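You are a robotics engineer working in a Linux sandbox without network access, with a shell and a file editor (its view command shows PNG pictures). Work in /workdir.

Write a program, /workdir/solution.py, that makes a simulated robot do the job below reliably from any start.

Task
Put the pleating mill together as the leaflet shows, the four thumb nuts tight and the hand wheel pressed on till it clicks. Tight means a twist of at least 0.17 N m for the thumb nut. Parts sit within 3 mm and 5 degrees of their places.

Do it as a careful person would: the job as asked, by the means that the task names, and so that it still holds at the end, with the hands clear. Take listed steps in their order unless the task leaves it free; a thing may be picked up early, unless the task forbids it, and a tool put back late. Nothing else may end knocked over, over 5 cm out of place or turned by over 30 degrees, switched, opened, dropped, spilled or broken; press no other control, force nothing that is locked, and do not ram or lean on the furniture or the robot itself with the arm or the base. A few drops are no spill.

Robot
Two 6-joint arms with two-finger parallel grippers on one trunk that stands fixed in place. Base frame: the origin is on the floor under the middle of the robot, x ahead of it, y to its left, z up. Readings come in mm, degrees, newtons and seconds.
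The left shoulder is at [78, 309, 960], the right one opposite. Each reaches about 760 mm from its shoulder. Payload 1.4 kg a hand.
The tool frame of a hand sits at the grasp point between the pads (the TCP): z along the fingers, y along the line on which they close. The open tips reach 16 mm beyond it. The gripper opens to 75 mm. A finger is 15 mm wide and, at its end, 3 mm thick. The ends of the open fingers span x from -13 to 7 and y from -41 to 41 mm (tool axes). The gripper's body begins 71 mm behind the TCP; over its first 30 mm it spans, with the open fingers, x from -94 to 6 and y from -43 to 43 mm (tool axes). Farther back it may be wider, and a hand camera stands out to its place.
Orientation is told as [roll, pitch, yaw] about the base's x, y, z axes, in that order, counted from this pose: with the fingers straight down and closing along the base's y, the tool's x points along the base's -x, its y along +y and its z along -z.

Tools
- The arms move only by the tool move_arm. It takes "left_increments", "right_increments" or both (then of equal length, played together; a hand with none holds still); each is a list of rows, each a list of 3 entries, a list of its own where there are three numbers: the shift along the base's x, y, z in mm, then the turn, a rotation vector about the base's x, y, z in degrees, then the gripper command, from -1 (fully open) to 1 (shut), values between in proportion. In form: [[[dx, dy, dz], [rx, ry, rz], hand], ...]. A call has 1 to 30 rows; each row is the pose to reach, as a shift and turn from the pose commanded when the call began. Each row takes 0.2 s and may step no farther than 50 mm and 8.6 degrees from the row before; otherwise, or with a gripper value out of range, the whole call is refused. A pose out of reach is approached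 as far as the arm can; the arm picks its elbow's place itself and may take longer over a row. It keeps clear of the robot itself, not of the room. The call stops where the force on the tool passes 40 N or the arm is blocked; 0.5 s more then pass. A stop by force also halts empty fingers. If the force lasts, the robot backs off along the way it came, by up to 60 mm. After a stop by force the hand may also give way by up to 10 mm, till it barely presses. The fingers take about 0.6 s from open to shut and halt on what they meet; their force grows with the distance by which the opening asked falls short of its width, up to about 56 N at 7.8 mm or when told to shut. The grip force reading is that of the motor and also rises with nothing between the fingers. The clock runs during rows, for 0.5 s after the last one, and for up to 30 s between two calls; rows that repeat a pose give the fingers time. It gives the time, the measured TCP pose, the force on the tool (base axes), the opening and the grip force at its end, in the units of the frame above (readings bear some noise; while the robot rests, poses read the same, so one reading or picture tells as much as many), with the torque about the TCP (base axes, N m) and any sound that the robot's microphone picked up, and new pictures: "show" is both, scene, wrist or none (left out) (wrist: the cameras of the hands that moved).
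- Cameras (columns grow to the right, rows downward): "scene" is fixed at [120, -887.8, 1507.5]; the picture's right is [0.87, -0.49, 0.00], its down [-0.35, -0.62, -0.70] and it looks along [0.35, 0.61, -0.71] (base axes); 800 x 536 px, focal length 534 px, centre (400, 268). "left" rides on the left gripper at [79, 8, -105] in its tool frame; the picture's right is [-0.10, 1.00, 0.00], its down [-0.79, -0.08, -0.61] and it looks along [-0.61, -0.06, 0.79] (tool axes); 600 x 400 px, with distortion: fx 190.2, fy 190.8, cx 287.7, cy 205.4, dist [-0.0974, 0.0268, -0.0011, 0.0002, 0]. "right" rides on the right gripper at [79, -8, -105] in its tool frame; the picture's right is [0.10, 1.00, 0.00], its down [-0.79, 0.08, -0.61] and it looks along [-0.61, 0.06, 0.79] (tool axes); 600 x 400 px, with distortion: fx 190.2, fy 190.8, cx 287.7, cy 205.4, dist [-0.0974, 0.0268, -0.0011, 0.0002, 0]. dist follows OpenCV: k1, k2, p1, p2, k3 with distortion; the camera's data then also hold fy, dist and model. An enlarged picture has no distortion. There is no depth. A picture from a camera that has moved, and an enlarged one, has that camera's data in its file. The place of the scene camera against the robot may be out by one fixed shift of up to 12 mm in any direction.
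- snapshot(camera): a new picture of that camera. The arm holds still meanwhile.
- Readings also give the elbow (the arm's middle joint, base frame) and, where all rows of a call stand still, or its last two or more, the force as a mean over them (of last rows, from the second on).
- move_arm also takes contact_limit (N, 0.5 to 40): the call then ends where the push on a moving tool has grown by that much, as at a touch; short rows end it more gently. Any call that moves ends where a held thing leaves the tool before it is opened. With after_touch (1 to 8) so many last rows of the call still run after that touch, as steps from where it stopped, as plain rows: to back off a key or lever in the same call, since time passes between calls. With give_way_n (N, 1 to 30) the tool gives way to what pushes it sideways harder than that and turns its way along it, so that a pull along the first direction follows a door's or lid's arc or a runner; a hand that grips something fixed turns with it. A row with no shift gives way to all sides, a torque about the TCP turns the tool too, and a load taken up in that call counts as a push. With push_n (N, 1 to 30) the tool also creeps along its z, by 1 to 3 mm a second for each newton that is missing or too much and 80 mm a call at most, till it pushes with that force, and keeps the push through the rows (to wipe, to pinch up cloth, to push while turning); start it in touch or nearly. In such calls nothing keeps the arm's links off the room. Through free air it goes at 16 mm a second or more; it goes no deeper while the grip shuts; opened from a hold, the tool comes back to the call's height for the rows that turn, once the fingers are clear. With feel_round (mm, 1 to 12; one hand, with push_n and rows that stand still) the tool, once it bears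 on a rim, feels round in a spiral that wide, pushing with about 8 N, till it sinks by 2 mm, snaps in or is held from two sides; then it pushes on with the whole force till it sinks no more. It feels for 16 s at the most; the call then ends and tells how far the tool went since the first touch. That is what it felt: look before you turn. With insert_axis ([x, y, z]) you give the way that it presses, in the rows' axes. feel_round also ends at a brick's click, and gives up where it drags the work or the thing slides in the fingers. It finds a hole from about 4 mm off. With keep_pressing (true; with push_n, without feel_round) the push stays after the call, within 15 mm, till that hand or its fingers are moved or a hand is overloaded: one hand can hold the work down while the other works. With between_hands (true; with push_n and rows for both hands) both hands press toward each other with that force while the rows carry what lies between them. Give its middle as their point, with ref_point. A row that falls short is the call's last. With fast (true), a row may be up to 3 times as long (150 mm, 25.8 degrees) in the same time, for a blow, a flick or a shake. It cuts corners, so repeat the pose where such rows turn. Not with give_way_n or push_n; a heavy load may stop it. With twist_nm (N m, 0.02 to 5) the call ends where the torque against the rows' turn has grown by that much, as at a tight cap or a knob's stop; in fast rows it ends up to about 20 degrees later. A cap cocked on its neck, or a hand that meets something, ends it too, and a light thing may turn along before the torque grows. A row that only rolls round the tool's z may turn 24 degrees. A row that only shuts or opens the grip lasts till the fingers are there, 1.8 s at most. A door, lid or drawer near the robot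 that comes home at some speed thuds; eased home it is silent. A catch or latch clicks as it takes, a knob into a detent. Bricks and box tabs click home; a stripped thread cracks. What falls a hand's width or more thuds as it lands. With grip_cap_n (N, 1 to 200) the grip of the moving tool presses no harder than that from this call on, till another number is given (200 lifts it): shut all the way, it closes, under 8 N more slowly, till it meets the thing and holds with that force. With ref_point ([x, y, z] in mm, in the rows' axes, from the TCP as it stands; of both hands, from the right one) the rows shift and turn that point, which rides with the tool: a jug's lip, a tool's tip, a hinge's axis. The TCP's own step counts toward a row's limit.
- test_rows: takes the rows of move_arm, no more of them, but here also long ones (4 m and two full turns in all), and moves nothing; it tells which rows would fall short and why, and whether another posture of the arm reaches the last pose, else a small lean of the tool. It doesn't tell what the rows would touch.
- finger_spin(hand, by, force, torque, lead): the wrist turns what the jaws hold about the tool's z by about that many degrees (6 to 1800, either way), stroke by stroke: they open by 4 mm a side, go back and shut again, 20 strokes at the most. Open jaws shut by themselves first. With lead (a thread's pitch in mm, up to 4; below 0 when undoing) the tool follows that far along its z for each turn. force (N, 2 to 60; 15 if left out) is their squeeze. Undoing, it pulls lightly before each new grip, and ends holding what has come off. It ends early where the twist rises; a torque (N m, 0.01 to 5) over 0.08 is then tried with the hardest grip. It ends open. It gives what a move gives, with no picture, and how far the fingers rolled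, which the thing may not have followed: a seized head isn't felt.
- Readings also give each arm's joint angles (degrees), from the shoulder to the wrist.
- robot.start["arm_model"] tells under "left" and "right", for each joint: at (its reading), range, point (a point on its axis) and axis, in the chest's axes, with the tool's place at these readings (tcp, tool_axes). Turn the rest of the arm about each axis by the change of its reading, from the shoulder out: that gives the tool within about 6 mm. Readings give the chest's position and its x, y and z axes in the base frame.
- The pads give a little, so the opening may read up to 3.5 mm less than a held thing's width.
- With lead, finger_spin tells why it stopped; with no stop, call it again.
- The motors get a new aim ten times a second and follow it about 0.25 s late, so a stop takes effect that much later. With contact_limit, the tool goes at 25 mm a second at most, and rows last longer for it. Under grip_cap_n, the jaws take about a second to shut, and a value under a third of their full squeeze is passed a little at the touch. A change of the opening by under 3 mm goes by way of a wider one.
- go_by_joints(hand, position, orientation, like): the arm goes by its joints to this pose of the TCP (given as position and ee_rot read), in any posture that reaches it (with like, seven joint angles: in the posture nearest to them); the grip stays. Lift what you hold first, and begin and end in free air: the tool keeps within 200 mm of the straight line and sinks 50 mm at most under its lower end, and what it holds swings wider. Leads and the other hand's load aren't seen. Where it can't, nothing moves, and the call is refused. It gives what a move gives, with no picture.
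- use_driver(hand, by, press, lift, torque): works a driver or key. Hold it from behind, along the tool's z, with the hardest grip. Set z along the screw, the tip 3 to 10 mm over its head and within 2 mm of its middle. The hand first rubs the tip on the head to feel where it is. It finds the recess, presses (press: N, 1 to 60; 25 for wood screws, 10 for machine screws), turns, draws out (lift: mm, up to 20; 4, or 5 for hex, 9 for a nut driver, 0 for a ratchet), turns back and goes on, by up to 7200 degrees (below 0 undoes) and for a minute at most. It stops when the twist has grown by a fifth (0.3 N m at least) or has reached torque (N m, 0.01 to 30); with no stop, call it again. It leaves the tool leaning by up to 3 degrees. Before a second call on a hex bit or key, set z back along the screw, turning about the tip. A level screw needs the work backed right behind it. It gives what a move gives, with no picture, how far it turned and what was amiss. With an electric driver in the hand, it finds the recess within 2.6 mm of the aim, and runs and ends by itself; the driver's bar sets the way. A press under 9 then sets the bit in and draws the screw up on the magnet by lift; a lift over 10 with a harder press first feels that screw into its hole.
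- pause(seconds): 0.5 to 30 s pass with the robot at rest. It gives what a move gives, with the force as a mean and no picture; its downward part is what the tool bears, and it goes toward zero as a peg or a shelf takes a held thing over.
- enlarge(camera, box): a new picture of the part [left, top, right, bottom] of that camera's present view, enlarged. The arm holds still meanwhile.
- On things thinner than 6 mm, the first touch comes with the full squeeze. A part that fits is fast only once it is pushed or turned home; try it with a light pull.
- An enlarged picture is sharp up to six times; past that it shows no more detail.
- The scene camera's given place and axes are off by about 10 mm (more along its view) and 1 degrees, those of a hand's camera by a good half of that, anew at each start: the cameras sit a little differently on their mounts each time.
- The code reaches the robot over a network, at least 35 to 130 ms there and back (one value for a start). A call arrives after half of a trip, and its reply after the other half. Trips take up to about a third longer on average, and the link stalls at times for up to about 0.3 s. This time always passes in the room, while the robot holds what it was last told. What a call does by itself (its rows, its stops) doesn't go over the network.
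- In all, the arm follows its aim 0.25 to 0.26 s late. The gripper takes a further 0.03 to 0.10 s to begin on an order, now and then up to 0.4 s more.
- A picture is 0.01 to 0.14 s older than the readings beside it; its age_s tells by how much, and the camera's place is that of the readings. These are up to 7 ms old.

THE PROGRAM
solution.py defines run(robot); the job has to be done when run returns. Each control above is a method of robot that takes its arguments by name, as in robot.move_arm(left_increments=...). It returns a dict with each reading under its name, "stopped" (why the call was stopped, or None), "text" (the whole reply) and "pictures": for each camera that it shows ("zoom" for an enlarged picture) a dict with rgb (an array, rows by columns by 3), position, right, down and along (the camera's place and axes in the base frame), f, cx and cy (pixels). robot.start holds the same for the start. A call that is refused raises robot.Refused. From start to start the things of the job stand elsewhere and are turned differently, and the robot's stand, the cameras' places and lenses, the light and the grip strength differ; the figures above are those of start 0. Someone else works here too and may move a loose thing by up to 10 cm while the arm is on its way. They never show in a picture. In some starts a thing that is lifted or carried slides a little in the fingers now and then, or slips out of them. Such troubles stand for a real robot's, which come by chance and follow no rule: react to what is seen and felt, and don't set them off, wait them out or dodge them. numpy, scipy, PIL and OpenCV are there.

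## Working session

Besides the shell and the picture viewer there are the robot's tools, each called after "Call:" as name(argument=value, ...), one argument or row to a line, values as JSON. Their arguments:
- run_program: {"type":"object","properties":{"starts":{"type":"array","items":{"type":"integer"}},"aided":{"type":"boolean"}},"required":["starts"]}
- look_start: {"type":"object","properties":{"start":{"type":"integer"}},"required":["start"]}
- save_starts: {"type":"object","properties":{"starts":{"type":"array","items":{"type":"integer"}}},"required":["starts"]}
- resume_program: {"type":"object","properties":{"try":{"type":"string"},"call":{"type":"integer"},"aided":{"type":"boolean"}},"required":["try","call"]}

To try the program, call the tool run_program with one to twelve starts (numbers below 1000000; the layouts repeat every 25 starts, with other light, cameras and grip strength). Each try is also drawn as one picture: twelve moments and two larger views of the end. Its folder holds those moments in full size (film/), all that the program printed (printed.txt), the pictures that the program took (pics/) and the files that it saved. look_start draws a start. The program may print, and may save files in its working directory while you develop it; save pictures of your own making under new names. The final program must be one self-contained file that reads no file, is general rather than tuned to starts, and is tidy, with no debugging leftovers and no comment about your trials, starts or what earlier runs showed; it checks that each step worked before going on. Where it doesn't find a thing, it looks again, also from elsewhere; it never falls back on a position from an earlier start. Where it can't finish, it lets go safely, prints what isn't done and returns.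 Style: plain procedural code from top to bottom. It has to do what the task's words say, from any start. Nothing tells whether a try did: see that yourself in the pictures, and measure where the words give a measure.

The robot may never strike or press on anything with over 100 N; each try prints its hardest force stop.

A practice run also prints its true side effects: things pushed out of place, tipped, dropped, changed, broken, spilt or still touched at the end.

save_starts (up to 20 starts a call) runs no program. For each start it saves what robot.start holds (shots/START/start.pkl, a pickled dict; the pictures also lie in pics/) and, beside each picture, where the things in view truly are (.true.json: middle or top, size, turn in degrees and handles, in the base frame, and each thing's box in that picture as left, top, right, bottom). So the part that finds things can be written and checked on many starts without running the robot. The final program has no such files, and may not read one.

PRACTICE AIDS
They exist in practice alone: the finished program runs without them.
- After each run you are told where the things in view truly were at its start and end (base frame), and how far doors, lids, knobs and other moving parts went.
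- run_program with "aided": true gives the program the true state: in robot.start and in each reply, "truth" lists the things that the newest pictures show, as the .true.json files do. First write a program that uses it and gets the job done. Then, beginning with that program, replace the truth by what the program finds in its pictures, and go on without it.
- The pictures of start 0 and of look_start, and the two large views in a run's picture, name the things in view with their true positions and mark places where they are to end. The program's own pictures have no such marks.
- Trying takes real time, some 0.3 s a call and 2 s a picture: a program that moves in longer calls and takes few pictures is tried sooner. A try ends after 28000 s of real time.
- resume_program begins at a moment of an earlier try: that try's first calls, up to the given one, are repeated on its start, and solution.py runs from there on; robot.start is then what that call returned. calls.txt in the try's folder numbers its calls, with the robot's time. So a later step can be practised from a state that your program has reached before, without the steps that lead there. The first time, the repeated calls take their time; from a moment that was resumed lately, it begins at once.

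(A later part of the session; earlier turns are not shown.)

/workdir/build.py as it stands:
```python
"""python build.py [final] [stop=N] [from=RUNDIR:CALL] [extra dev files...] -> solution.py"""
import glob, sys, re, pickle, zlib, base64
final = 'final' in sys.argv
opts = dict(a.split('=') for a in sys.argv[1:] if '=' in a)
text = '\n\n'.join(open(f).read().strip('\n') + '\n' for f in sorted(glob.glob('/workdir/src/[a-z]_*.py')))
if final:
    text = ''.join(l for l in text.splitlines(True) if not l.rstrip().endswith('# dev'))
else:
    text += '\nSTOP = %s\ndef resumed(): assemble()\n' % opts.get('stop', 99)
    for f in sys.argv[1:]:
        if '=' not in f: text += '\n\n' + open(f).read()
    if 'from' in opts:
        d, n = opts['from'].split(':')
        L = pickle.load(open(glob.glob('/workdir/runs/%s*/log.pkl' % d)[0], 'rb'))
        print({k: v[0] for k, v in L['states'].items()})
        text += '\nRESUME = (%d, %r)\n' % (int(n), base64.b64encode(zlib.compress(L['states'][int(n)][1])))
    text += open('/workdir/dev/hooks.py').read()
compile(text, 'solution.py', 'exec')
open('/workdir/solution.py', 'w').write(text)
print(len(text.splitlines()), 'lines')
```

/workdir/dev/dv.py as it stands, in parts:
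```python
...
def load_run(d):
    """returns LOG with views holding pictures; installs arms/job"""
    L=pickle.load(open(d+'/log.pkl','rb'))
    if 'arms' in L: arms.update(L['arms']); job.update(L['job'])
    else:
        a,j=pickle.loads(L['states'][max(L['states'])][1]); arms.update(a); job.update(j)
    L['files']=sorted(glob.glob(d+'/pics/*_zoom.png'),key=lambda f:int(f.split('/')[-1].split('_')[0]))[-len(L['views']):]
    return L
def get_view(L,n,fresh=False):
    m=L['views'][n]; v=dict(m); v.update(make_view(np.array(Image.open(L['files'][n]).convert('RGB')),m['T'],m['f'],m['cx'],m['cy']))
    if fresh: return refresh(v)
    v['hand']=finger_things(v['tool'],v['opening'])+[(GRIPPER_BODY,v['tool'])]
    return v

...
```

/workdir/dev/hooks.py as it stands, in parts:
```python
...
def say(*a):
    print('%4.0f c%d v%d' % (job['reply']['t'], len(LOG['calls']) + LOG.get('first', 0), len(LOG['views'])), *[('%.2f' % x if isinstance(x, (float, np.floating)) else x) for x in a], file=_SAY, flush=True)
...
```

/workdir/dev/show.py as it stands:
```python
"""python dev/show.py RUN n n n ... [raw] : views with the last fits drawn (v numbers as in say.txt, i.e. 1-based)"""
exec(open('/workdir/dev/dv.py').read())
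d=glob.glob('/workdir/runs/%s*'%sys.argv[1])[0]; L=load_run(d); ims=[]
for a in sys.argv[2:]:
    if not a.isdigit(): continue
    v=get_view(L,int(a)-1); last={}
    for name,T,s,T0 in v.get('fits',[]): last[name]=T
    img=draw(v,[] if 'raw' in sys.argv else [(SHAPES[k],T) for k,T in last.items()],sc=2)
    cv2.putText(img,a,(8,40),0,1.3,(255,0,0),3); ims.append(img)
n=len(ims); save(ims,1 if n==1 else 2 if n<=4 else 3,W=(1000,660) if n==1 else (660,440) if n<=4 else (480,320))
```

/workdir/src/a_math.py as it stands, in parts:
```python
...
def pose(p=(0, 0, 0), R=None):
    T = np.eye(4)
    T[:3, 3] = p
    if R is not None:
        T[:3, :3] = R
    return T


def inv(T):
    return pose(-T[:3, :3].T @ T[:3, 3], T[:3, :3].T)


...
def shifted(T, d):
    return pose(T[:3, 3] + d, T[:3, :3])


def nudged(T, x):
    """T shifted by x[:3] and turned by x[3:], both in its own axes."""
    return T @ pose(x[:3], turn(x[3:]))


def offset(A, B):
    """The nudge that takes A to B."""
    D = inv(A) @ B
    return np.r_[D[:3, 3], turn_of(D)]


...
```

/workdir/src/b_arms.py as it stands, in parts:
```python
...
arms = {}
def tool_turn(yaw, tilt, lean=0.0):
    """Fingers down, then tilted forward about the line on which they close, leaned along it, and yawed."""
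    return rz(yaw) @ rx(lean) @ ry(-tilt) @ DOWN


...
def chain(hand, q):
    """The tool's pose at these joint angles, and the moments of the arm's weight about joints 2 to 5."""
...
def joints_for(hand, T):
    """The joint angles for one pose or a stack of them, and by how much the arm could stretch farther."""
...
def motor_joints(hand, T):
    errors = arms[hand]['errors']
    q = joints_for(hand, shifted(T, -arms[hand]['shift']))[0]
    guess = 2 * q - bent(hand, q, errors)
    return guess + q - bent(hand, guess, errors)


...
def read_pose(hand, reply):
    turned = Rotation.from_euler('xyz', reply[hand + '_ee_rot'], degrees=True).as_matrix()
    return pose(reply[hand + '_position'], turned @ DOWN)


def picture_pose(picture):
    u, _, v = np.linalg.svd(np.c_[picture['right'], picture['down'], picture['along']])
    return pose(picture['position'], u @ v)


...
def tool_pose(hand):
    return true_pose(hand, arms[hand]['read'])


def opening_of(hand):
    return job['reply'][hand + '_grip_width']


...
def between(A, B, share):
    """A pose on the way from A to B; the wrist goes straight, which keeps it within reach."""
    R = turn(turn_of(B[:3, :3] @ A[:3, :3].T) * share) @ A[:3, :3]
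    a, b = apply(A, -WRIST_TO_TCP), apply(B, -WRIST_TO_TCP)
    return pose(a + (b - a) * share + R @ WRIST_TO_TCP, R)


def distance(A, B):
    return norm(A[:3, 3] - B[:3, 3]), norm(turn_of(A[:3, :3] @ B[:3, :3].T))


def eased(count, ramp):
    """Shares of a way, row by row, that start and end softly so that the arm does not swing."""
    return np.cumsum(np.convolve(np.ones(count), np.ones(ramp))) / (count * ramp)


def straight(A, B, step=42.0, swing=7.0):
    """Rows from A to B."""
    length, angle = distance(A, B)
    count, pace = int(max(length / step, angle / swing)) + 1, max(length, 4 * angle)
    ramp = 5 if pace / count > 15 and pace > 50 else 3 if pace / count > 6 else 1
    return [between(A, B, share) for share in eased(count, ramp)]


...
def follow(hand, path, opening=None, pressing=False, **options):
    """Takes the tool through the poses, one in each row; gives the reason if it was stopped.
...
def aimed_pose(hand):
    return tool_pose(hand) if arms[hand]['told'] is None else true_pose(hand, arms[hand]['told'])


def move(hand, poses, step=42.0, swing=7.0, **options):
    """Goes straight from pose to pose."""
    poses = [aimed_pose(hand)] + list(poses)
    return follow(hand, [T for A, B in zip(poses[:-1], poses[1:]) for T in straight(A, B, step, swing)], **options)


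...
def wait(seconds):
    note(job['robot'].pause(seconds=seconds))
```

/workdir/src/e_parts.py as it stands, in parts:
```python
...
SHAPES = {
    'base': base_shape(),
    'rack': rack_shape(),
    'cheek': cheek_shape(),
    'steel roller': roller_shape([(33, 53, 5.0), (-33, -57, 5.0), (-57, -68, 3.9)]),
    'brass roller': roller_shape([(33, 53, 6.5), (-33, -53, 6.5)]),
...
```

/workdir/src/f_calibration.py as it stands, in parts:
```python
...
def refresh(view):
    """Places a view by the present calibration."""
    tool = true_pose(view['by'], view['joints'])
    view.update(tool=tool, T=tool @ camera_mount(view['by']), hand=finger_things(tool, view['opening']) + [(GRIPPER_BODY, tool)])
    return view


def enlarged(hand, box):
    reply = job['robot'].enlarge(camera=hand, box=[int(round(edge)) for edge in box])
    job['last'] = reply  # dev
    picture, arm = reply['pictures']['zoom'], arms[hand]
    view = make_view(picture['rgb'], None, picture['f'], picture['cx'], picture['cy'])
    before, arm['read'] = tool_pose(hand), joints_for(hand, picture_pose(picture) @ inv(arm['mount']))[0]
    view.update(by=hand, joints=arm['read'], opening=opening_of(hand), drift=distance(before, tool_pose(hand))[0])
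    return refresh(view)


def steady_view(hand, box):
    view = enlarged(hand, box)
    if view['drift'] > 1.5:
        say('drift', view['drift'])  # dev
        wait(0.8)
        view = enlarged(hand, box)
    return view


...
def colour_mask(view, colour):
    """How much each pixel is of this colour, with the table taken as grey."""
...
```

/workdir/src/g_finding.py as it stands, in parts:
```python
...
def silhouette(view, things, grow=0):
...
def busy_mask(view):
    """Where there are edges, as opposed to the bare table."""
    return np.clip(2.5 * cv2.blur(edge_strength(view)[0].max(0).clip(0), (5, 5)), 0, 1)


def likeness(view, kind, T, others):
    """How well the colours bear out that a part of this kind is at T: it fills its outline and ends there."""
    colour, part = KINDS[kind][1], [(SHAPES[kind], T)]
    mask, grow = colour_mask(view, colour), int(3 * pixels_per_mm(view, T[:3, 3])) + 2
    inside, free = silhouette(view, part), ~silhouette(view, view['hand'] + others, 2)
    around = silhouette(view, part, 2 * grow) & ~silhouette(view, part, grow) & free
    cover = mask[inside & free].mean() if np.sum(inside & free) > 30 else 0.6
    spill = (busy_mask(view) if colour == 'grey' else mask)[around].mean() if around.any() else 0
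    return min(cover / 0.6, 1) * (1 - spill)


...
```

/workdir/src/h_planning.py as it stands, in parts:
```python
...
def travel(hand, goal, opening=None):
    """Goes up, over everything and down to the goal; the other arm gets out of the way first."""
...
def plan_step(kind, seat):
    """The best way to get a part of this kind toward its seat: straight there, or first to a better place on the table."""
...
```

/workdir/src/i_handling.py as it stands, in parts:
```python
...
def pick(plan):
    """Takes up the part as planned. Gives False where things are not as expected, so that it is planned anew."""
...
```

Call:
resume_program(
  try="015_start27",
  call=144,
)

```text
start 27: the program ran to its end; ended at 319 s after 66 calls; force stops 0; side effects: none; picture: runs/016_start27/film.png
truly, at the start (base frame, mm): steel roller middle [556.0, -385.0, 743.0], turned 9.0 degrees; brass roller middle [612.0, -373.0, 745.0], turned 4.0 degrees; slotted cheek middle [357.0, -249.0, 749.0], turned -86.0 degrees; pressure bar middle [346.0, -162.0, 726.0], turned 47.0 degrees; side guide middle [626.0, -6.0, 728.0], turned 20.0 degrees; slotted cheek middle [393.0, -62.0, 749.0], turned 60.0 degrees; pressure bar middle [703.0, -88.0, 726.0], turned 16.0 degrees; side guide middle [477.0, 208.0, 728.0], turned -123.0 degrees; feed block middle [479.0, 35.0, 738.0], turned -139.0 degrees; catch tray middle [602.0, -589.0, 731.0], turned 78.0 degrees; top plate middle [410.0, -562.0, 732.0], turned -28.0 degrees; die spring middle [455.0, -36.0, 730.0], turned 98.0 degrees; die spring middle [527.0, 102.0, 730.0], turned 115.0 degrees; die spring middle [382.0, 5.0, 730.0], turned 175.0 degrees; die spring middle [340.0, 88.0, 730.0], turned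 -164.0 degrees; hand wheel middle [493.0, -382.0, 747.0], turned 115.0 degrees
truly, at the end (base frame, mm): steel roller middle [505.0, -187.0, 756.0], turned -179.0 degrees; brass roller middle [612.0, -373.0, 745.0], turned 4.0 degrees; slotted cheek middle [505.0, -137.0, 761.0], turned -90.0 degrees; pressure bar middle [346.0, -162.0, 726.0], turned 47.0 degrees; side guide middle [626.0, -6.0, 728.0], turned 20.0 degrees; slotted cheek middle [506.0, -223.0, 761.0], turned 90.0 degrees; pressure bar middle [703.0, -88.0, 726.0], turned 16.0 degrees; side guide middle [477.0, 208.0, 728.0], turned -123.0 degrees; feed block middle [479.0, 35.0, 738.0], turned -139.0 degrees; catch tray middle [602.0, -589.0, 731.0], turned 78.0 degrees; top plate middle [410.0, -562.0, 732.0], turned -28.0 degrees; die spring middle [455.0, -36.0, 730.0], turned 98.0 degrees; die spring middle [527.0, 102.0, 730.0], turned 115.0 degrees; die spring middle [382.0, 5.0, 730.0], turned 175.0 degrees; die spring middle [340.0, 88.0, 730.0], turned -164.0 degrees; hand wheel middle [493.0, -382.0, 747.0], turned 171.0 degrees
Not done: brass roller
wall 386 cpu 16 views 29
```

```bash
cd /workdir; cut -c1-220 runs/016_start27/say.txt; ls runs/016_start27/pics | head -5; ls runs/016_start27/pics | wc -l
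```

```text
 220 c144 v0 MARK steel roller
 220 c144 v0 PLAN steel roller right True 9.91 25.40 [ 0.   -8.23  8.34] [(array([ 557.64, -385.1 ,  751.7 ]), 8, 22), (array([ 505.24, -189.07,  772.64]), 20, 81)] [np.float64(45.4), np.float64(33.4)]
 231 c147 v1 recheck steel roller [-1.62 -4.12 -0.2  -0.01  0.    0.18] 0.41 [0.5  0.79 0.81]
 231 c147 v1 recheck brass roller [-3.37 -3.78 -0.   -0.01  0.    0.34] 0.00 [0.45 0.85 0.  ]
 231 c147 v1 forget brass roller [ 614.61 -373.73  745.37]
 231 c147 v1 recheck hand wheel [-2.73 -4.22 -0.48  0.05 -0.   -2.85] 0.52 [0.52 0.97 1.  ]
 234 c149 v2 drift 1.55
 236 c151 v3 recheck steel roller [-0.14  0.32 -0.03  0.02 -0.   -0.09] 0.39 [0.48 0.81 0.8 ]
 240 c153 v3 at grasp [ 0.09  0.64  1.21 -0.28  0.03 -0.21] [-9.9, 0.4, 1.7]
 242 c154 v3 shut 24.60 52.40
 243 c156 v4 drift 1.55
 244 c158 v5 held [-0.82  0.02 -1.58 -0.01 -0.64 -0.07] 0.42
 250 c160 v6 drift 1.52
 251 c163 v8 mill [-0.2   0.08  1.02  0.01  0.23  0.09] 0.63 537
 251 c163 v8 held [ 0.66 -0.19 -1.18  0.03  0.51  0.19] 0.41
 254 c165 v9 mill [ 0.41 -1.26 -0.27  0.01  0.   -0.08] 0.61 238
 254 c165 v9 held [ 0.01 -0.02  0.01 -0.01 -0.08 -0.05] 0.45
 254 c165 v9 line up [-0.86  0.76 -0.47 -0.3  -0.12 -0.13]
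 257 c167 v10 mill [ 0.02  0.71  0.3   0.   -0.01 -0.05] 0.64 250
 257 c167 v10 held [-0.02 -0.    0.02  0.   -0.01  0.01] 0.45
 257 c167 v10 line up [-0.87  0.65 -0.33 -0.17  0.03  0.04]
 259 c169 v11 mill [-0.11 -0.41 -0.2   0.   -0.   -0.03] 0.63 242
 259 c169 v11 held [-0.18 -0.03  0.23  0.01 -0.08  0.04] 0.47
 259 c169 v11 line up [-1.25  0.04  0.97  0.    0.14 -0.01]
 262 c171 v12 drift 1.53
 263 c173 v13 mill [-0.06  0.01 -0.05 -0.   -0.    0.01] 0.63 240
 263 c173 v13 held [-0.07  0.    0.19  0.   -0.11  0.01] 0.47
 263 c173 v13 line up [ 0.2   0.55  0.06 -0.18 -0.57  0.02]
 266 c175 v14 mill [ 0.27  0.11  0.09  0.    0.01 -0.01] 0.63 241
 266 c175 v14 held [-0.07 -0.01  0.12  0.   -0.02  0.03] 0.49
 266 c175 v14 line up [-2.7   0.1  -0.34 -0.29  0.58  0.03]
 268 c176 v14 lower 33 [ 6.63  0.89 35.05  0.31 -0.96  0.09] [0.8, 0.2, -1.5]
 270 c177 v14 lower 9.00 [ 2.93  0.14  9.27  0.22 -1.06  0.11] [-2.5, -0.7, -2.2]
 270 c178 v15 mill [-0.17  0.6  -0.3  -0.    0.02  0.02] 0.65 201
 270 c178 v15 held [ 0.03 -0.01 -0.15  0.01 -0.05  0.04] 0.49
 274 c181 v16 MARK brass roller
177_zoom.json
177_zoom.png
179_zoom.json
179_zoom.png
181_zoom.json
58
```

```bash
cd /workdir; python dev/show.py 016 1 5 14 16; cat > /tmp/a.py <<'E'
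exec(open('dev/dv.py').read())
L=load_run('runs/016_start27')
prev=None
for i,(name,a,r,t) in enumerate(L['calls'][12:34]):
    T=read_pose('right',r) if 'right_position' in r else None
    print(i+157,name,r.get('t'),None if T is None else (joints_for('right',T)[0], T[:3,3]), r.get('right_force'), r.get('right_wrist_torque'))
for m in L['views'][5:15]: print(m['t'],m['joints'],m['drift'])
v=get_view(L,0); colour_mask(v,'gold')
T=[f for f in v['fits'] if f[0]=='brass roller'][-1][1]
m=silhouette(v,[(SHAPES['brass roller'],T)]); print(np.percentile(v['hsv'][m],[10,25,50,75,90],axis=0))
E
python /tmp/a.py
```

```text
157 pause 244.3 (array([  -6.72,   62.74,   56.88,   61.88,   84.19, -103.6 ]), array([ 554.8, -384.2,  768. ])) [-1.2, 0.1, -3.3] [-0.07, -0.04, 0.0]
158 enlarge None None None None
159 move_arm 249.8 (array([ 19.79,  33.39, 102.28,  23.96,  89.72, -74.18]), array([ 499.3, -186.1,  817.5])) [-0.1, 0.3, -2.1] [-0.03, 0.05, -0.01]
160 enlarge None None None None
161 pause 251.4 (array([ 19.8 ,  33.38, 102.29,  23.95,  89.73, -74.16]), array([ 499.2, -186. ,  817.5])) [0.2, 0.0, -2.4] [-0.02, 0.05, -0.02]
162 enlarge None None None None
163 enlarge None None None None
164 move_arm 254.4 (array([ 19.99,  34.61, 102.11,  22.03,  90.11, -73.8 ]), array([ 504.2, -183.7,  811.7])) [0.6, 0.8, -0.6] [-0.11, 0.06, -0.01]
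165 enlarge None None None None
166 move_arm 256.8 (array([ 20.08,  34.68, 101.85,  22.39,  89.93, -73.87]), array([ 504. , -182.5,  811.9])) [3.8, 1.0, -2.4] [-0.03, 0.06, 0.02]
167 enlarge None None None None
168 move_arm 259.3 (array([ 19.75,  34.4 , 101.99,  22.55,  89.55, -73.97]), array([ 503.7, -184.2,  812.9])) [1.2, 0.3, -1.9] [-0.04, 0.04, -0.05]
169 enlarge None None None None
170 move_arm 261.8 (array([ 19.87,  34.41, 102.46,  21.32,  89.9 , -73.9 ]), array([ 505.4, -183.7,  812.3])) [0.5, 0.9, -1.3] [-0.08, 0.02, -0.03]
171 enlarge None None None None
172 pause 263.3 (array([ 19.86,  34.43, 102.36,  21.5 ,  89.87, -73.91]), array([ 505.3, -183.7,  812.4])) [0.8, 1.2, -0.4] [-0.01, 0.0, -0.02]
173 enlarge None None None None
174 move_arm 265.8 (array([ 19.83,  34.76, 101.75,  22.84,  89.63, -73.75]), array([ 502.9, -184. ,  811. ])) [-0.3, -0.3, -1.9] [-0.05, 0.06, -0.03]
175 enlarge None None None None
176 move_arm 268.1 (array([ 20.23,  34.07, 105.08,  18.58,  89.81, -73.64]), array([ 499.6, -182.4,  805.4])) [0.8, 0.2, -1.5] [-0.02, 0.07, 0.02]
177 move_arm 270.0 (array([ 19.97,  38.08, 105.33,  14.25,  89.83, -73.91]), array([ 503.9, -183.1,  779.8])) [-2.5, -0.7, -2.2] [-0.03, -0.02, -0.08]
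178 enlarge None None None None
249.8 [ 20.01  33.34 102.41  23.92  89.86 -73.98] 1.5183350371328548
251.4 [ 19.95  33.33 102.43  23.91  89.86 -74.  ] 0.9944150008977821
251.4 [ 19.95  33.33 102.43  23.91  89.86 -74.  ] 0.0
254.4 [ 20.15  34.53 102.28  21.98  90.28 -73.59] 1.0496604710928568
256.8 [ 20.16  34.56 102.06  22.28  90.11 -73.68] 0.7221114830526232
259.3 [ 19.97  34.29 102.27  22.35  89.79 -73.72] 1.3439665895834119
261.8 [ 20.1   34.3  102.67  21.28  90.12 -73.7 ] 1.5315807360292426
263.3 [ 20.11  34.3  102.69  21.27  90.12 -73.69] 1.5522572029820145
265.8 [ 20.06  34.71 101.91  22.76  89.84 -73.58] 1.3242693943547108
270.0 [ 20.16  37.98 105.5   14.15  89.98 -73.68] 1.1561658201003735
[[26.97  0.05  0.69]
 [36.29  0.31  0.8 ]
 [39.46  0.65  0.92]
 [41.79  0.71  1.1 ]
 [53.51  0.75  1.36]]
```

View /workdir/pics/m.png

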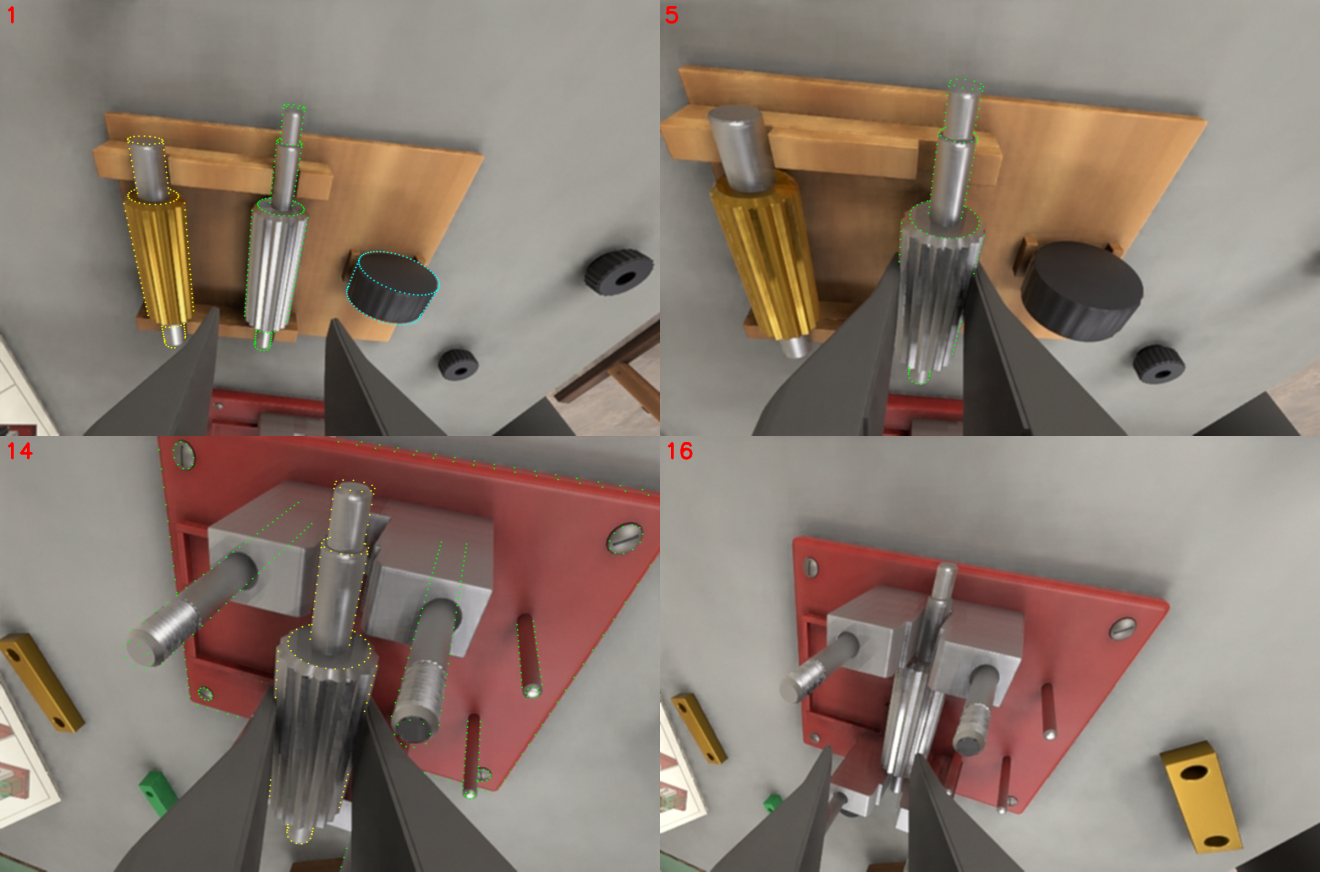

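```bash
cd /workdir; cat runs/016_start27/pics/177_zoom.json; echo; cat > /tmp/a.py <<'E'
exec(open('dev/dv.py').read())
import json
for d,first in (('runs/015_start27',0),('runs/016_start27',144)):
    L=load_run(d); last=None; k=0
    for i,(name,a,r,t) in enumerate(L['calls']):
        if name!='enlarge': last=r; continue
        h=a['camera']; k+=1
        if last is None or h!='right' or k%3: continue
        m=L['views'][k-1]
        R=read_pose(h,last); P=chain(h,m['joints'])[0]
        print(k,R[:3,3],joints_for(h,R)[0].round(0),'tool',offset(R,P),'base',P[:3,3]-R[:3,3])
print(L['calls'][20][2]); print(L['calls'][20][3]); print(L['calls'][21][2],L['calls'][21][3])
E
python /tmp/a.py
```

```text
{"position": [574.2, -469.2, 903.8], "right": [-0.9762, -0.2149, -0.0297], "down": [-0.1754, 0.7011, 0.6911], "along": [-0.1277, 0.6798, -0.7222], "f": 278.7, "cx": 236.3, "cy": 326.9, "age_s": 0.075}
3 [ 303.6 -252.1  986.9] [ 9.  4. 99. 77. 90.  9.] tool [ 0.01  0.09  0.11 -0.01  0.01  0.02] base [-0.01  0.09 -0.11]
6 [ 405.5 -193.9  928.1] [ 18.   7. 111.  37.  93.   2.] tool [-0.37  0.32 -0.22  0.03  0.   -0.03] base [0.14 0.38 0.35]
9 [ 467.9 -236.8  939.7] [-2. 30. 78. 63. 72. 43.] tool [-0.67 -0.22 -0.1   0.    0.04  0.04] base [ 0.32 -0.63 -0.04]
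18 [ 490.7 -146.   985.1] [ 22.  28.  69.  58. 100.  16.] tool [-0.47  0.21 -0.18  0.07 -0.04  0.01] base [0.33 0.24 0.36]
21 [ 490.7 -146.   985.1] [ 22.  28.  69.  58. 100.  16.] tool [-0.49  0.22 -0.19  0.06 -0.05  0.01] base [0.34 0.25 0.38]
24 [ 490.7 -146.   985.1] [ 22.  28.  69.  58. 100.  16.] tool [-0.59  0.33 -0.15  0.06 -0.06  0.01] base [0.45 0.36 0.39]
27 [ 485.8 -439.2  992.3] [-18.  26.  71.  59.  84. -20.] tool [-0.13  0.39 -0.16 -0.02  0.12  0.03] base [0.03 0.4  0.18]
30 [ 402.2 -462.7  984.8] [-23.  23.  75.  71.  88. -26.] tool [-0.18  0.08 -0.23  0.07  0.05 -0.01] base [0.13 0.1  0.26]
33 [ 395.5 -125.6  983.9] [28. 23. 75. 72. 97. 24.] tool [-0.46  0.12 -0.3  -0.05 -0.05  0.03] base [0.37 0.16 0.38]
36 [ 395.5 -125.6  983.9] [28. 23. 75. 72. 97. 24.] tool [-0.44  0.12 -0.29 -0.05 -0.04  0.03] base [0.37 0.15 0.37]
42 [ 345.3 -247.1  797.5] [ 12.  16. 131.  19.  93.   4.] tool [-0.23  0.45 -0.04  0.07  0.05  0.04] base [0.16 0.47 0.08]
45 [ 495.7 -133.4  888.6] [22. 43. 65. 58. 97. 18.] tool [-0.03  0.26 -0.28  0.06  0.05  0.07] base [-0.05  0.27  0.27]
48 [ 489.4 -132.5  887.8] [22. 42. 68. 57. 96. 18.] tool [-0.14  0.12 -0.09 -0.   -0.02  0.01] base [0.11 0.13 0.12]
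51 [375.9 -45.7 820.3] [36. 37. 91. 48. 96. 63.] tool [-0.39 -0.69  0.04  0.02 -0.04  0.06] base [ 0.02 -0.79 -0.  ]
54 [ 491.1 -218.8  891.6] [11. 45. 61. 68. 92.  8.] tool [ 0.    0.26 -0.09  0.04  0.03  0.08] base [-0.02  0.26  0.08]
57 [ 487.  -221.9  886.6] [11. 44. 64. 67. 92.  7.] tool [-0.27  0.28 -0.12 -0.   -0.03  0.06] base [0.25 0.3  0.14]
60 [ 487.5 -220.4  885. ] [11. 44. 64. 66. 92.  7.] tool [-0.41  0.53 -0.14  0.03  0.04  0.03] base [0.36 0.56 0.16]
3 [ 560.1 -385.8  778.3] [  -7.   61.   57.   61.   84. -104.] tool [-1.08  1.18  0.27  0.08  0.15  0.03] base [-1.3   0.95 -0.2 ]
6 [ 499.3 -186.1  817.5] [ 20.  33. 102.  24.  90. -74.] tool [-1.2   0.97 -0.01 -0.03  0.07 -0.02] base [-1.02  1.14 -0.2 ]
9 [ 504.2 -183.7  811.7] [ 20.  35. 102.  22.  90. -74.] tool [-0.58  0.87 -0.2   0.    0.12  0.06] base [-0.93  0.51 -0.06]
12 [ 505.4 -183.7  812.3] [ 20.  34. 102.  21.  90. -74.] tool [-1.02  1.13 -0.31 -0.01  0.14 -0.02] base [-1.25  0.93 -0.01]
15 [ 503.9 -183.1  779.8] [ 20.  38. 105.  14.  90. -74.] tool [-0.88  0.7  -0.33  0.05  0.07  0.07] base [-0.85  0.8   0.15]
18 [ 491.5 -441.2  994.2] [-18.  27.  69.  59.  84. -20.] tool [-0.23  0.23 -0.3   0.   -0.01  0.02] base [0.07 0.25 0.36]
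27 [ 538.4 -296.7  988.8] [ 1. 25. 76. 45. 92. -2.] tool [-0.48  0.29 -0.5   0.04  0.04 -0.03] base [0.11 0.33 0.66]
{'stopped': None, '2.00 times; it has an f, cx and cy of its own': ''}
2.00 times; it has an f, cx and cy of its own
{'stopped': None, 't': 256.8, 'left_position': [335.2, 413.1, 966.9], 'left_ee_rot': [1.2, -12.0, 13.1], 'left_force': [1.4, -0.1, 1.1], 'left_wrist_torque': [0.04, 0.01, 0.01], 'left_grip_width': 74.6, 'left_grasp_force': 0.1, 'left_joint angles': [-21.4, 3.9, 0.0, 102.7, 61.4, 89.4, -8.2], 'left_elbow': [93.9, 313.7, 1222.0], 'right_position': [504.0, -182.5, 811.9], 'right_ee_rot': [-20.3, -5.8, 95.0], 'right_force': [3.8, 1.0, -2.4], 'right_wrist_torque': [-0.03, 0.06, 0.02], 'right_grip_width': 24.6, 'right_grasp_force': 51.8, 'right_joint angles': [20.1, 34.6, 0.0, 101.9, 22.4, 89.9, -73.9], 'right_elbow': [219.8, -243.2, 1178.3], "right joints allow a turn about the tool's z of": [200.0, -40.0], 'chest position': [-0.2, -0.1, 960.0], 'chest axes': [[1.0, 0.0, 0.0], [0.0, 1.0, 0.0], [0.0, 0.0, 1.0]]} t: 256.8
left_position: [335.2, 413.1, 966.9]
left_ee_rot: [1.2, -12.0, 13.1]
left_force: [1.4, -0.1, 1.1]
left_wrist_torque: [0.04, 0.01, 0.01]
left_grip_width: 74.6
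left_grasp_force: 0.1
left_joint angles: [-21.4, 3.9, 0.0, 102.7, 61.4, 89.4, -8.2]
left_elbow: [93.9, 313.7, 1222.0]
right_position: [504.0, -182.5, 811.9]
right_ee_rot: [-20.3, -5.8, 95.0]
right_force: [3.8, 1.0, -2.4]
right_wrist_torque: [-0.03, 0.06, 0.02]
right_grip_width: 24.6
right_grasp_force: 51.8
right_joint angles: [20.1, 34.6, 0.0, 101.9, 22.4, 89.9, -73.9]
right_elbow: [219.8, -243.2, 1178.3]
right joints allow a turn about the tool's z of: [200.0, -40.0]
chest position: [-0.2, -0.1, 960.0]
chest axes: [[1.0, 0.0, 0.0], [0.0, 1.0, 0.0], [0.0, 0.0, 1.0]]
```

```bash
cd /workdir; python - <<'E'
s=open('src/f_calibration.py').read()
a=s.index("    before, arm['read'] = tool_pose(hand)"); b=s.index("    return refresh(view)")
s=s[:a]+"""    drift = distance(picture_pose(picture) @ inv(arm['mount']), chain(hand, arm['read'])[0])[0]
    view.update(by=hand, joints=arm['read'], opening=opening_of(hand), drift=drift)
"""+s[b:]
s=s.replace("view['drift'] > 1.5","view['drift'] > 2.5")
open('src/f_calibration.py','w').write(s)
s=open('src/g_finding.py').read()
a=s.index("    inside, free = silhouette"); b=s.index("    return min(cover / 0.6, 1)")
s=s[:a]+"""    inside = silhouette(view, part) & ~silhouette(view, view['hand'] + [other for other in others if other[0] is not SHAPES['rack']], 2)
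    around = silhouette(view, part, 2 * grow) & ~silhouette(view, part, grow)
    cover = mask[inside].mean() if inside.sum() > 30 else 0.6
    stray = (busy_mask(view) if colour == 'grey' else mask) * ~silhouette(view, view['hand'] + others, 2 * grow)
    spill = stray[around].mean() if around.any() else 0
"""+s[b:]
open('src/g_finding.py','w').write(s)
E
cat > dev/x_repeat.py <<'E'
def resumed():
    hand='right'; arms[hand]['bias']=np.eye(4)
    plan=plan_step('steel roller',pose((0,0,23.7))); pick(plan)
    rng=np.random.default_rng(0)
    for goal in (shifted(plan['tools'][1],[0,0,60]), pose([530,-140,880],tool_turn(0,20))):
        travel(hand,goal); qg=joints_for(hand,goal)[0]
        dq=joints_for(hand,shifted(goal,[0,0,7]))[0]-qg
        say('goal',qg,dq)
        for name,pre,n,ramp in (('a',dq+[.55,0,0,0,.5,.5],3,2),('b',np.sign(dq+.1)*np.maximum(abs(dq),.8),5,3),('c',np.sign(dq+.1)*np.maximum(abs(dq),.8),2,2),('d',np.sign(dq+.1)*np.maximum(abs(dq),1.3),8,3)):
            for k in range(4):
                move(hand,[nudged(goal,rng.normal(0,1,6)*[1.5,1.5,1.5,.5,.5,.5])],pressing=True)
                above=chain(hand,qg+pre)[0]
                follow(hand,straight(aimed_pose(hand),above)+[above]+[between(above,goal,s) for s in eased(n,ramp)],pressing=True)
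                q1=arms[hand]['read']; e1=tool_pose(hand)[:3,3]-goal[:3,3]
                if k==0: wait(0.5); say('  creep',arms[hand]['read']-q1)
                say(name,q1-motor_joints(hand,goal),e1)
E
python build.py from=015:144 dev/x_repeat.py
```

```text
{75: 'cheek', 108: 'cheek', 144: 'steel roller'}
1784 lines
```

Call:
resume_program(
  try="015_start27",
  call=144,
)

```text
start 27: the program ran to its end; ended at 372 s after 86 calls; force stops 0; side effects: mil lower is still touched; picture: runs/017_start27/film.png
truly, at the start (base frame, mm): steel roller middle [556.0, -385.0, 743.0], turned 9.0 degrees; brass roller middle [612.0, -373.0, 745.0], turned 4.0 degrees; slotted cheek middle [357.0, -249.0, 749.0], turned -86.0 degrees; pressure bar middle [346.0, -162.0, 726.0], turned 47.0 degrees; side guide middle [626.0, -6.0, 728.0], turned 20.0 degrees; slotted cheek middle [393.0, -62.0, 749.0], turned 60.0 degrees; pressure bar middle [703.0, -88.0, 726.0], turned 16.0 degrees; side guide middle [477.0, 208.0, 728.0], turned -123.0 degrees; feed block middle [479.0, 35.0, 738.0], turned -139.0 degrees; catch tray middle [602.0, -589.0, 731.0], turned 78.0 degrees; top plate middle [410.0, -562.0, 732.0], turned -28.0 degrees; die spring middle [455.0, -36.0, 730.0], turned 98.0 degrees; die spring middle [527.0, 102.0, 730.0], turned 115.0 degrees; die spring middle [382.0, 5.0, 730.0], turned 175.0 degrees; die spring middle [340.0, 88.0, 730.0], turned -164.0 degrees; hand wheel middle [493.0, -382.0, 747.0], turned 115.0 degrees
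truly, at the end (base frame, mm): steel roller middle [528.0, -139.0, 870.0], turned 0.0 degrees; brass roller middle [612.0, -373.0, 745.0], turned 4.0 degrees; slotted cheek middle [505.0, -138.0, 761.0], turned -90.0 degrees; pressure bar middle [346.0, -162.0, 726.0], turned 47.0 degrees; side guide middle [626.0, -6.0, 728.0], turned 20.0 degrees; slotted cheek middle [504.0, -223.0, 761.0], turned 90.0 degrees; pressure bar middle [703.0, -88.0, 726.0], turned 16.0 degrees; side guide middle [477.0, 208.0, 728.0], turned -123.0 degrees; feed block middle [479.0, 35.0, 738.0], turned -139.0 degrees; catch tray middle [602.0, -589.0, 731.0], turned 78.0 degrees; top plate middle [410.0, -562.0, 732.0], turned -28.0 degrees; die spring middle [455.0, -36.0, 730.0], turned 98.0 degrees; die spring middle [527.0, 102.0, 730.0], turned 115.0 degrees; die spring middle [382.0, 5.0, 730.0], turned 175.0 degrees; die spring middle [340.0, 88.0, 730.0], turned -164.0 degrees; hand wheel middle [492.0, -382.0, 747.0], turned 172.0 degrees
wall 198 cpu 10 views 4
```

```bash
cd /workdir; cut -c1-220 runs/017_start27/say.txt
```

```text
 231 c147 v1 recheck steel roller [-0.57 -4.75 -0.22 -0.01  0.    0.06] 0.51 [0.53 0.81 0.96]
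 231 c147 v1 recheck brass roller [-2.24 -4.45 -0.07 -0.01  0.    0.27] 0.48 [0.48 0.83 1.  ]
 231 c147 v1 recheck hand wheel [-1.72 -4.87 -0.4   0.04 -0.   -2.89] 0.54 [0.54 0.99 1.  ]
 234 c149 v2 recheck steel roller [-0.21 -0.61  0.33  0.    0.    0.18] 0.49 [0.51 0.85 0.97]
 238 c151 v2 at grasp [ 1.27  0.04  0.02  0.16 -0.11  0.04] [-10.8, 1.7, 1.9]
 240 c152 v2 shut 24.70 52.00
 241 c154 v3 drift 2.54
 242 c156 v4 held [ 0.35  0.09 -1.53 -0.01 -0.68 -0.1 ] 0.42
 247 c157 v4 goal [ 18.55  33.36  97.7   29.38  88.14 -72.02] [ 0.   -0.69 -0.66  1.34  0.    0.  ]
 252 c160 v4   creep [-0.03 -0.01 -0.02  0.02 -0.01 -0.03]
 252 c160 v4 a [ 0.09  0.15 -0.07 -0.06  0.2   0.25] [ 0.1   0.23 -0.67]
 255 c162 v4 a [ 0.15 -0.04  0.44 -0.77  0.3   0.21] [ 0.23  0.42 -0.93]
 258 c164 v4 a [ 0.18 -0.04  0.27 -0.47  0.41  0.3 ] [ 0.02  0.32 -0.32]
 261 c166 v4 a [ 0.01 -0.    0.26 -0.24  0.1  -0.01] [-0.51 -0.44 -0.96]
 265 c169 v4   creep [ 0.    0.08 -0.14  0.16  0.01  0.09]
 265 c169 v4 b [ 0.12  0.11  0.58 -0.71  0.39  0.12] [-0.9  -0.45 -2.69]
 269 c171 v4 b [ 0.29 -0.12  0.8  -0.89  0.58  0.46] [-1.47  0.24 -1.83]
 273 c173 v4 b [ 0.06 -0.28  0.71 -0.67  0.4   0.28] [-1.   -1.03 -0.52]
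 276 c175 v4 b [-0.    0.14  0.29 -0.22  0.15  0.26] [-1.23 -0.82 -2.23]
 280 c178 v4   creep [0. 0. 0. 0. 0. 0.]
 280 c178 v4 c [ 0.25 -0.05  0.28 -0.48  0.46  0.68] [-0.27  0.72 -0.32]
 283 c180 v4 c [ 0.09 -0.04  0.44 -0.49  0.21  0.47] [-0.9  -0.14 -1.28]
 286 c182 v4 c [ 0.24 -0.03  0.37 -0.54  0.6   0.5 ] [-0.38  0.12 -0.73]
 289 c184 v4 c [ 0.06  0.28  0.25 -0.42  0.16  0.23] [-0.61 -0.15 -2.85]
 294 c187 v4   creep [ 0.    0.01  0.01 -0.02  0.    0.  ]
 294 c187 v4 d [-0.04  0.14 -0.   -0.02  0.13  0.13] [-0.12 -0.74 -0.95]
 298 c189 v4 d [-0.08  0.19  0.38 -0.31  0.3   0.12] [-1.14 -1.91 -2.85]
 303 c191 v4 d [ 0.3  -0.04  0.3  -0.4   0.5   0.6 ] [-0.77  0.82 -0.61]
 307 c193 v4 d [ 0.12 -0.21  1.05 -1.11  0.26  0.18] [-1.6  -0.33 -2.31]
 312 c194 v4 goal [19.4  45.04 64.46 51.55 96.52 18.31] [ 0.   -0.17 -1.29  1.47  0.    0.  ]
 317 c197 v4   creep [0. 0. 0. 0. 0. 0.]
 317 c197 v4 a [ 0.09 -0.38  0.46  0.02  0.39 -0.09] [-1.5  -1.04  0.85]
 320 c199 v4 a [ 0.16 -0.42  0.21  0.18  0.62  0.34] [-0.98 -0.57  2.32]
 323 c201 v4 a [ 0.08 -0.49  0.47 -0.12  0.24  0.33] [-0.98 -0.15  1.75]
 326 c203 v4 a [ 0.11 -0.14  0.25  0.01  0.39  0.39] [-0.88 -0.26 -0.04]
 331 c206 v4   creep [0. 0. 0. 0. 0. 0.]
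 331 c206 v4 b [ 0.18 -0.62  0.84 -0.28  0.5   0.53] [-1.88 -0.25  1.04]
 334 c208 v4 b [ 0.22 -1.06  1.33 -0.64  0.5   0.25] [-2.19 -0.15  2.5 ]
 338 c210 v4 b [ 0.17 -0.51  1.04 -0.28  0.5   0.28] [-2.89 -0.82 -0.83]
 342 c212 v4 b [ 0.01 -0.5   0.55 -0.06  0.39 -0.18] [-1.22 -1.74  1.43]
 345 c215 v4   creep [ 0.02 -0.1   0.14 -0.12  0.07  0.1 ]
 345 c215 v4 c [ 0.26 -0.34  0.14  0.11  0.43  0.32] [-0.96  0.91  2.03]
 348 c217 v4 c [ 0.02 -0.61  0.4   0.07  0.28  0.19] [-1.1  -0.94  2.94]
 351 c219 v4 c [-0.   -0.58  0.68 -0.13  0.31  0.09] [-1.51 -1.43  1.45]
 354 c221 v4 c [ 0.07 -0.92  1.09 -0.44  0.17  0.31] [-2.   -0.43  2.35]
 360 c224 v4   creep [ 0.01  0.01 -0.02  0.01  0.    0.01]
 360 c224 v4 d [-0.07 -0.54  0.41  0.01 -0.    0.01] [-1.01 -0.93  2.37]
 364 c226 v4 d [ 0.17 -0.64  0.7  -0.18  0.63  0.52] [-1.48 -0.56  1.91]
 368 c228 v4 d [-0.09 -0.47  0.35  0.    0.31  0.27] [-0.41 -1.74  2.14]
 372 c230 v4 d [ 0.03 -0.61  1.22 -0.28  0.42  0.16] [-3.22 -2.09 -0.91]
```

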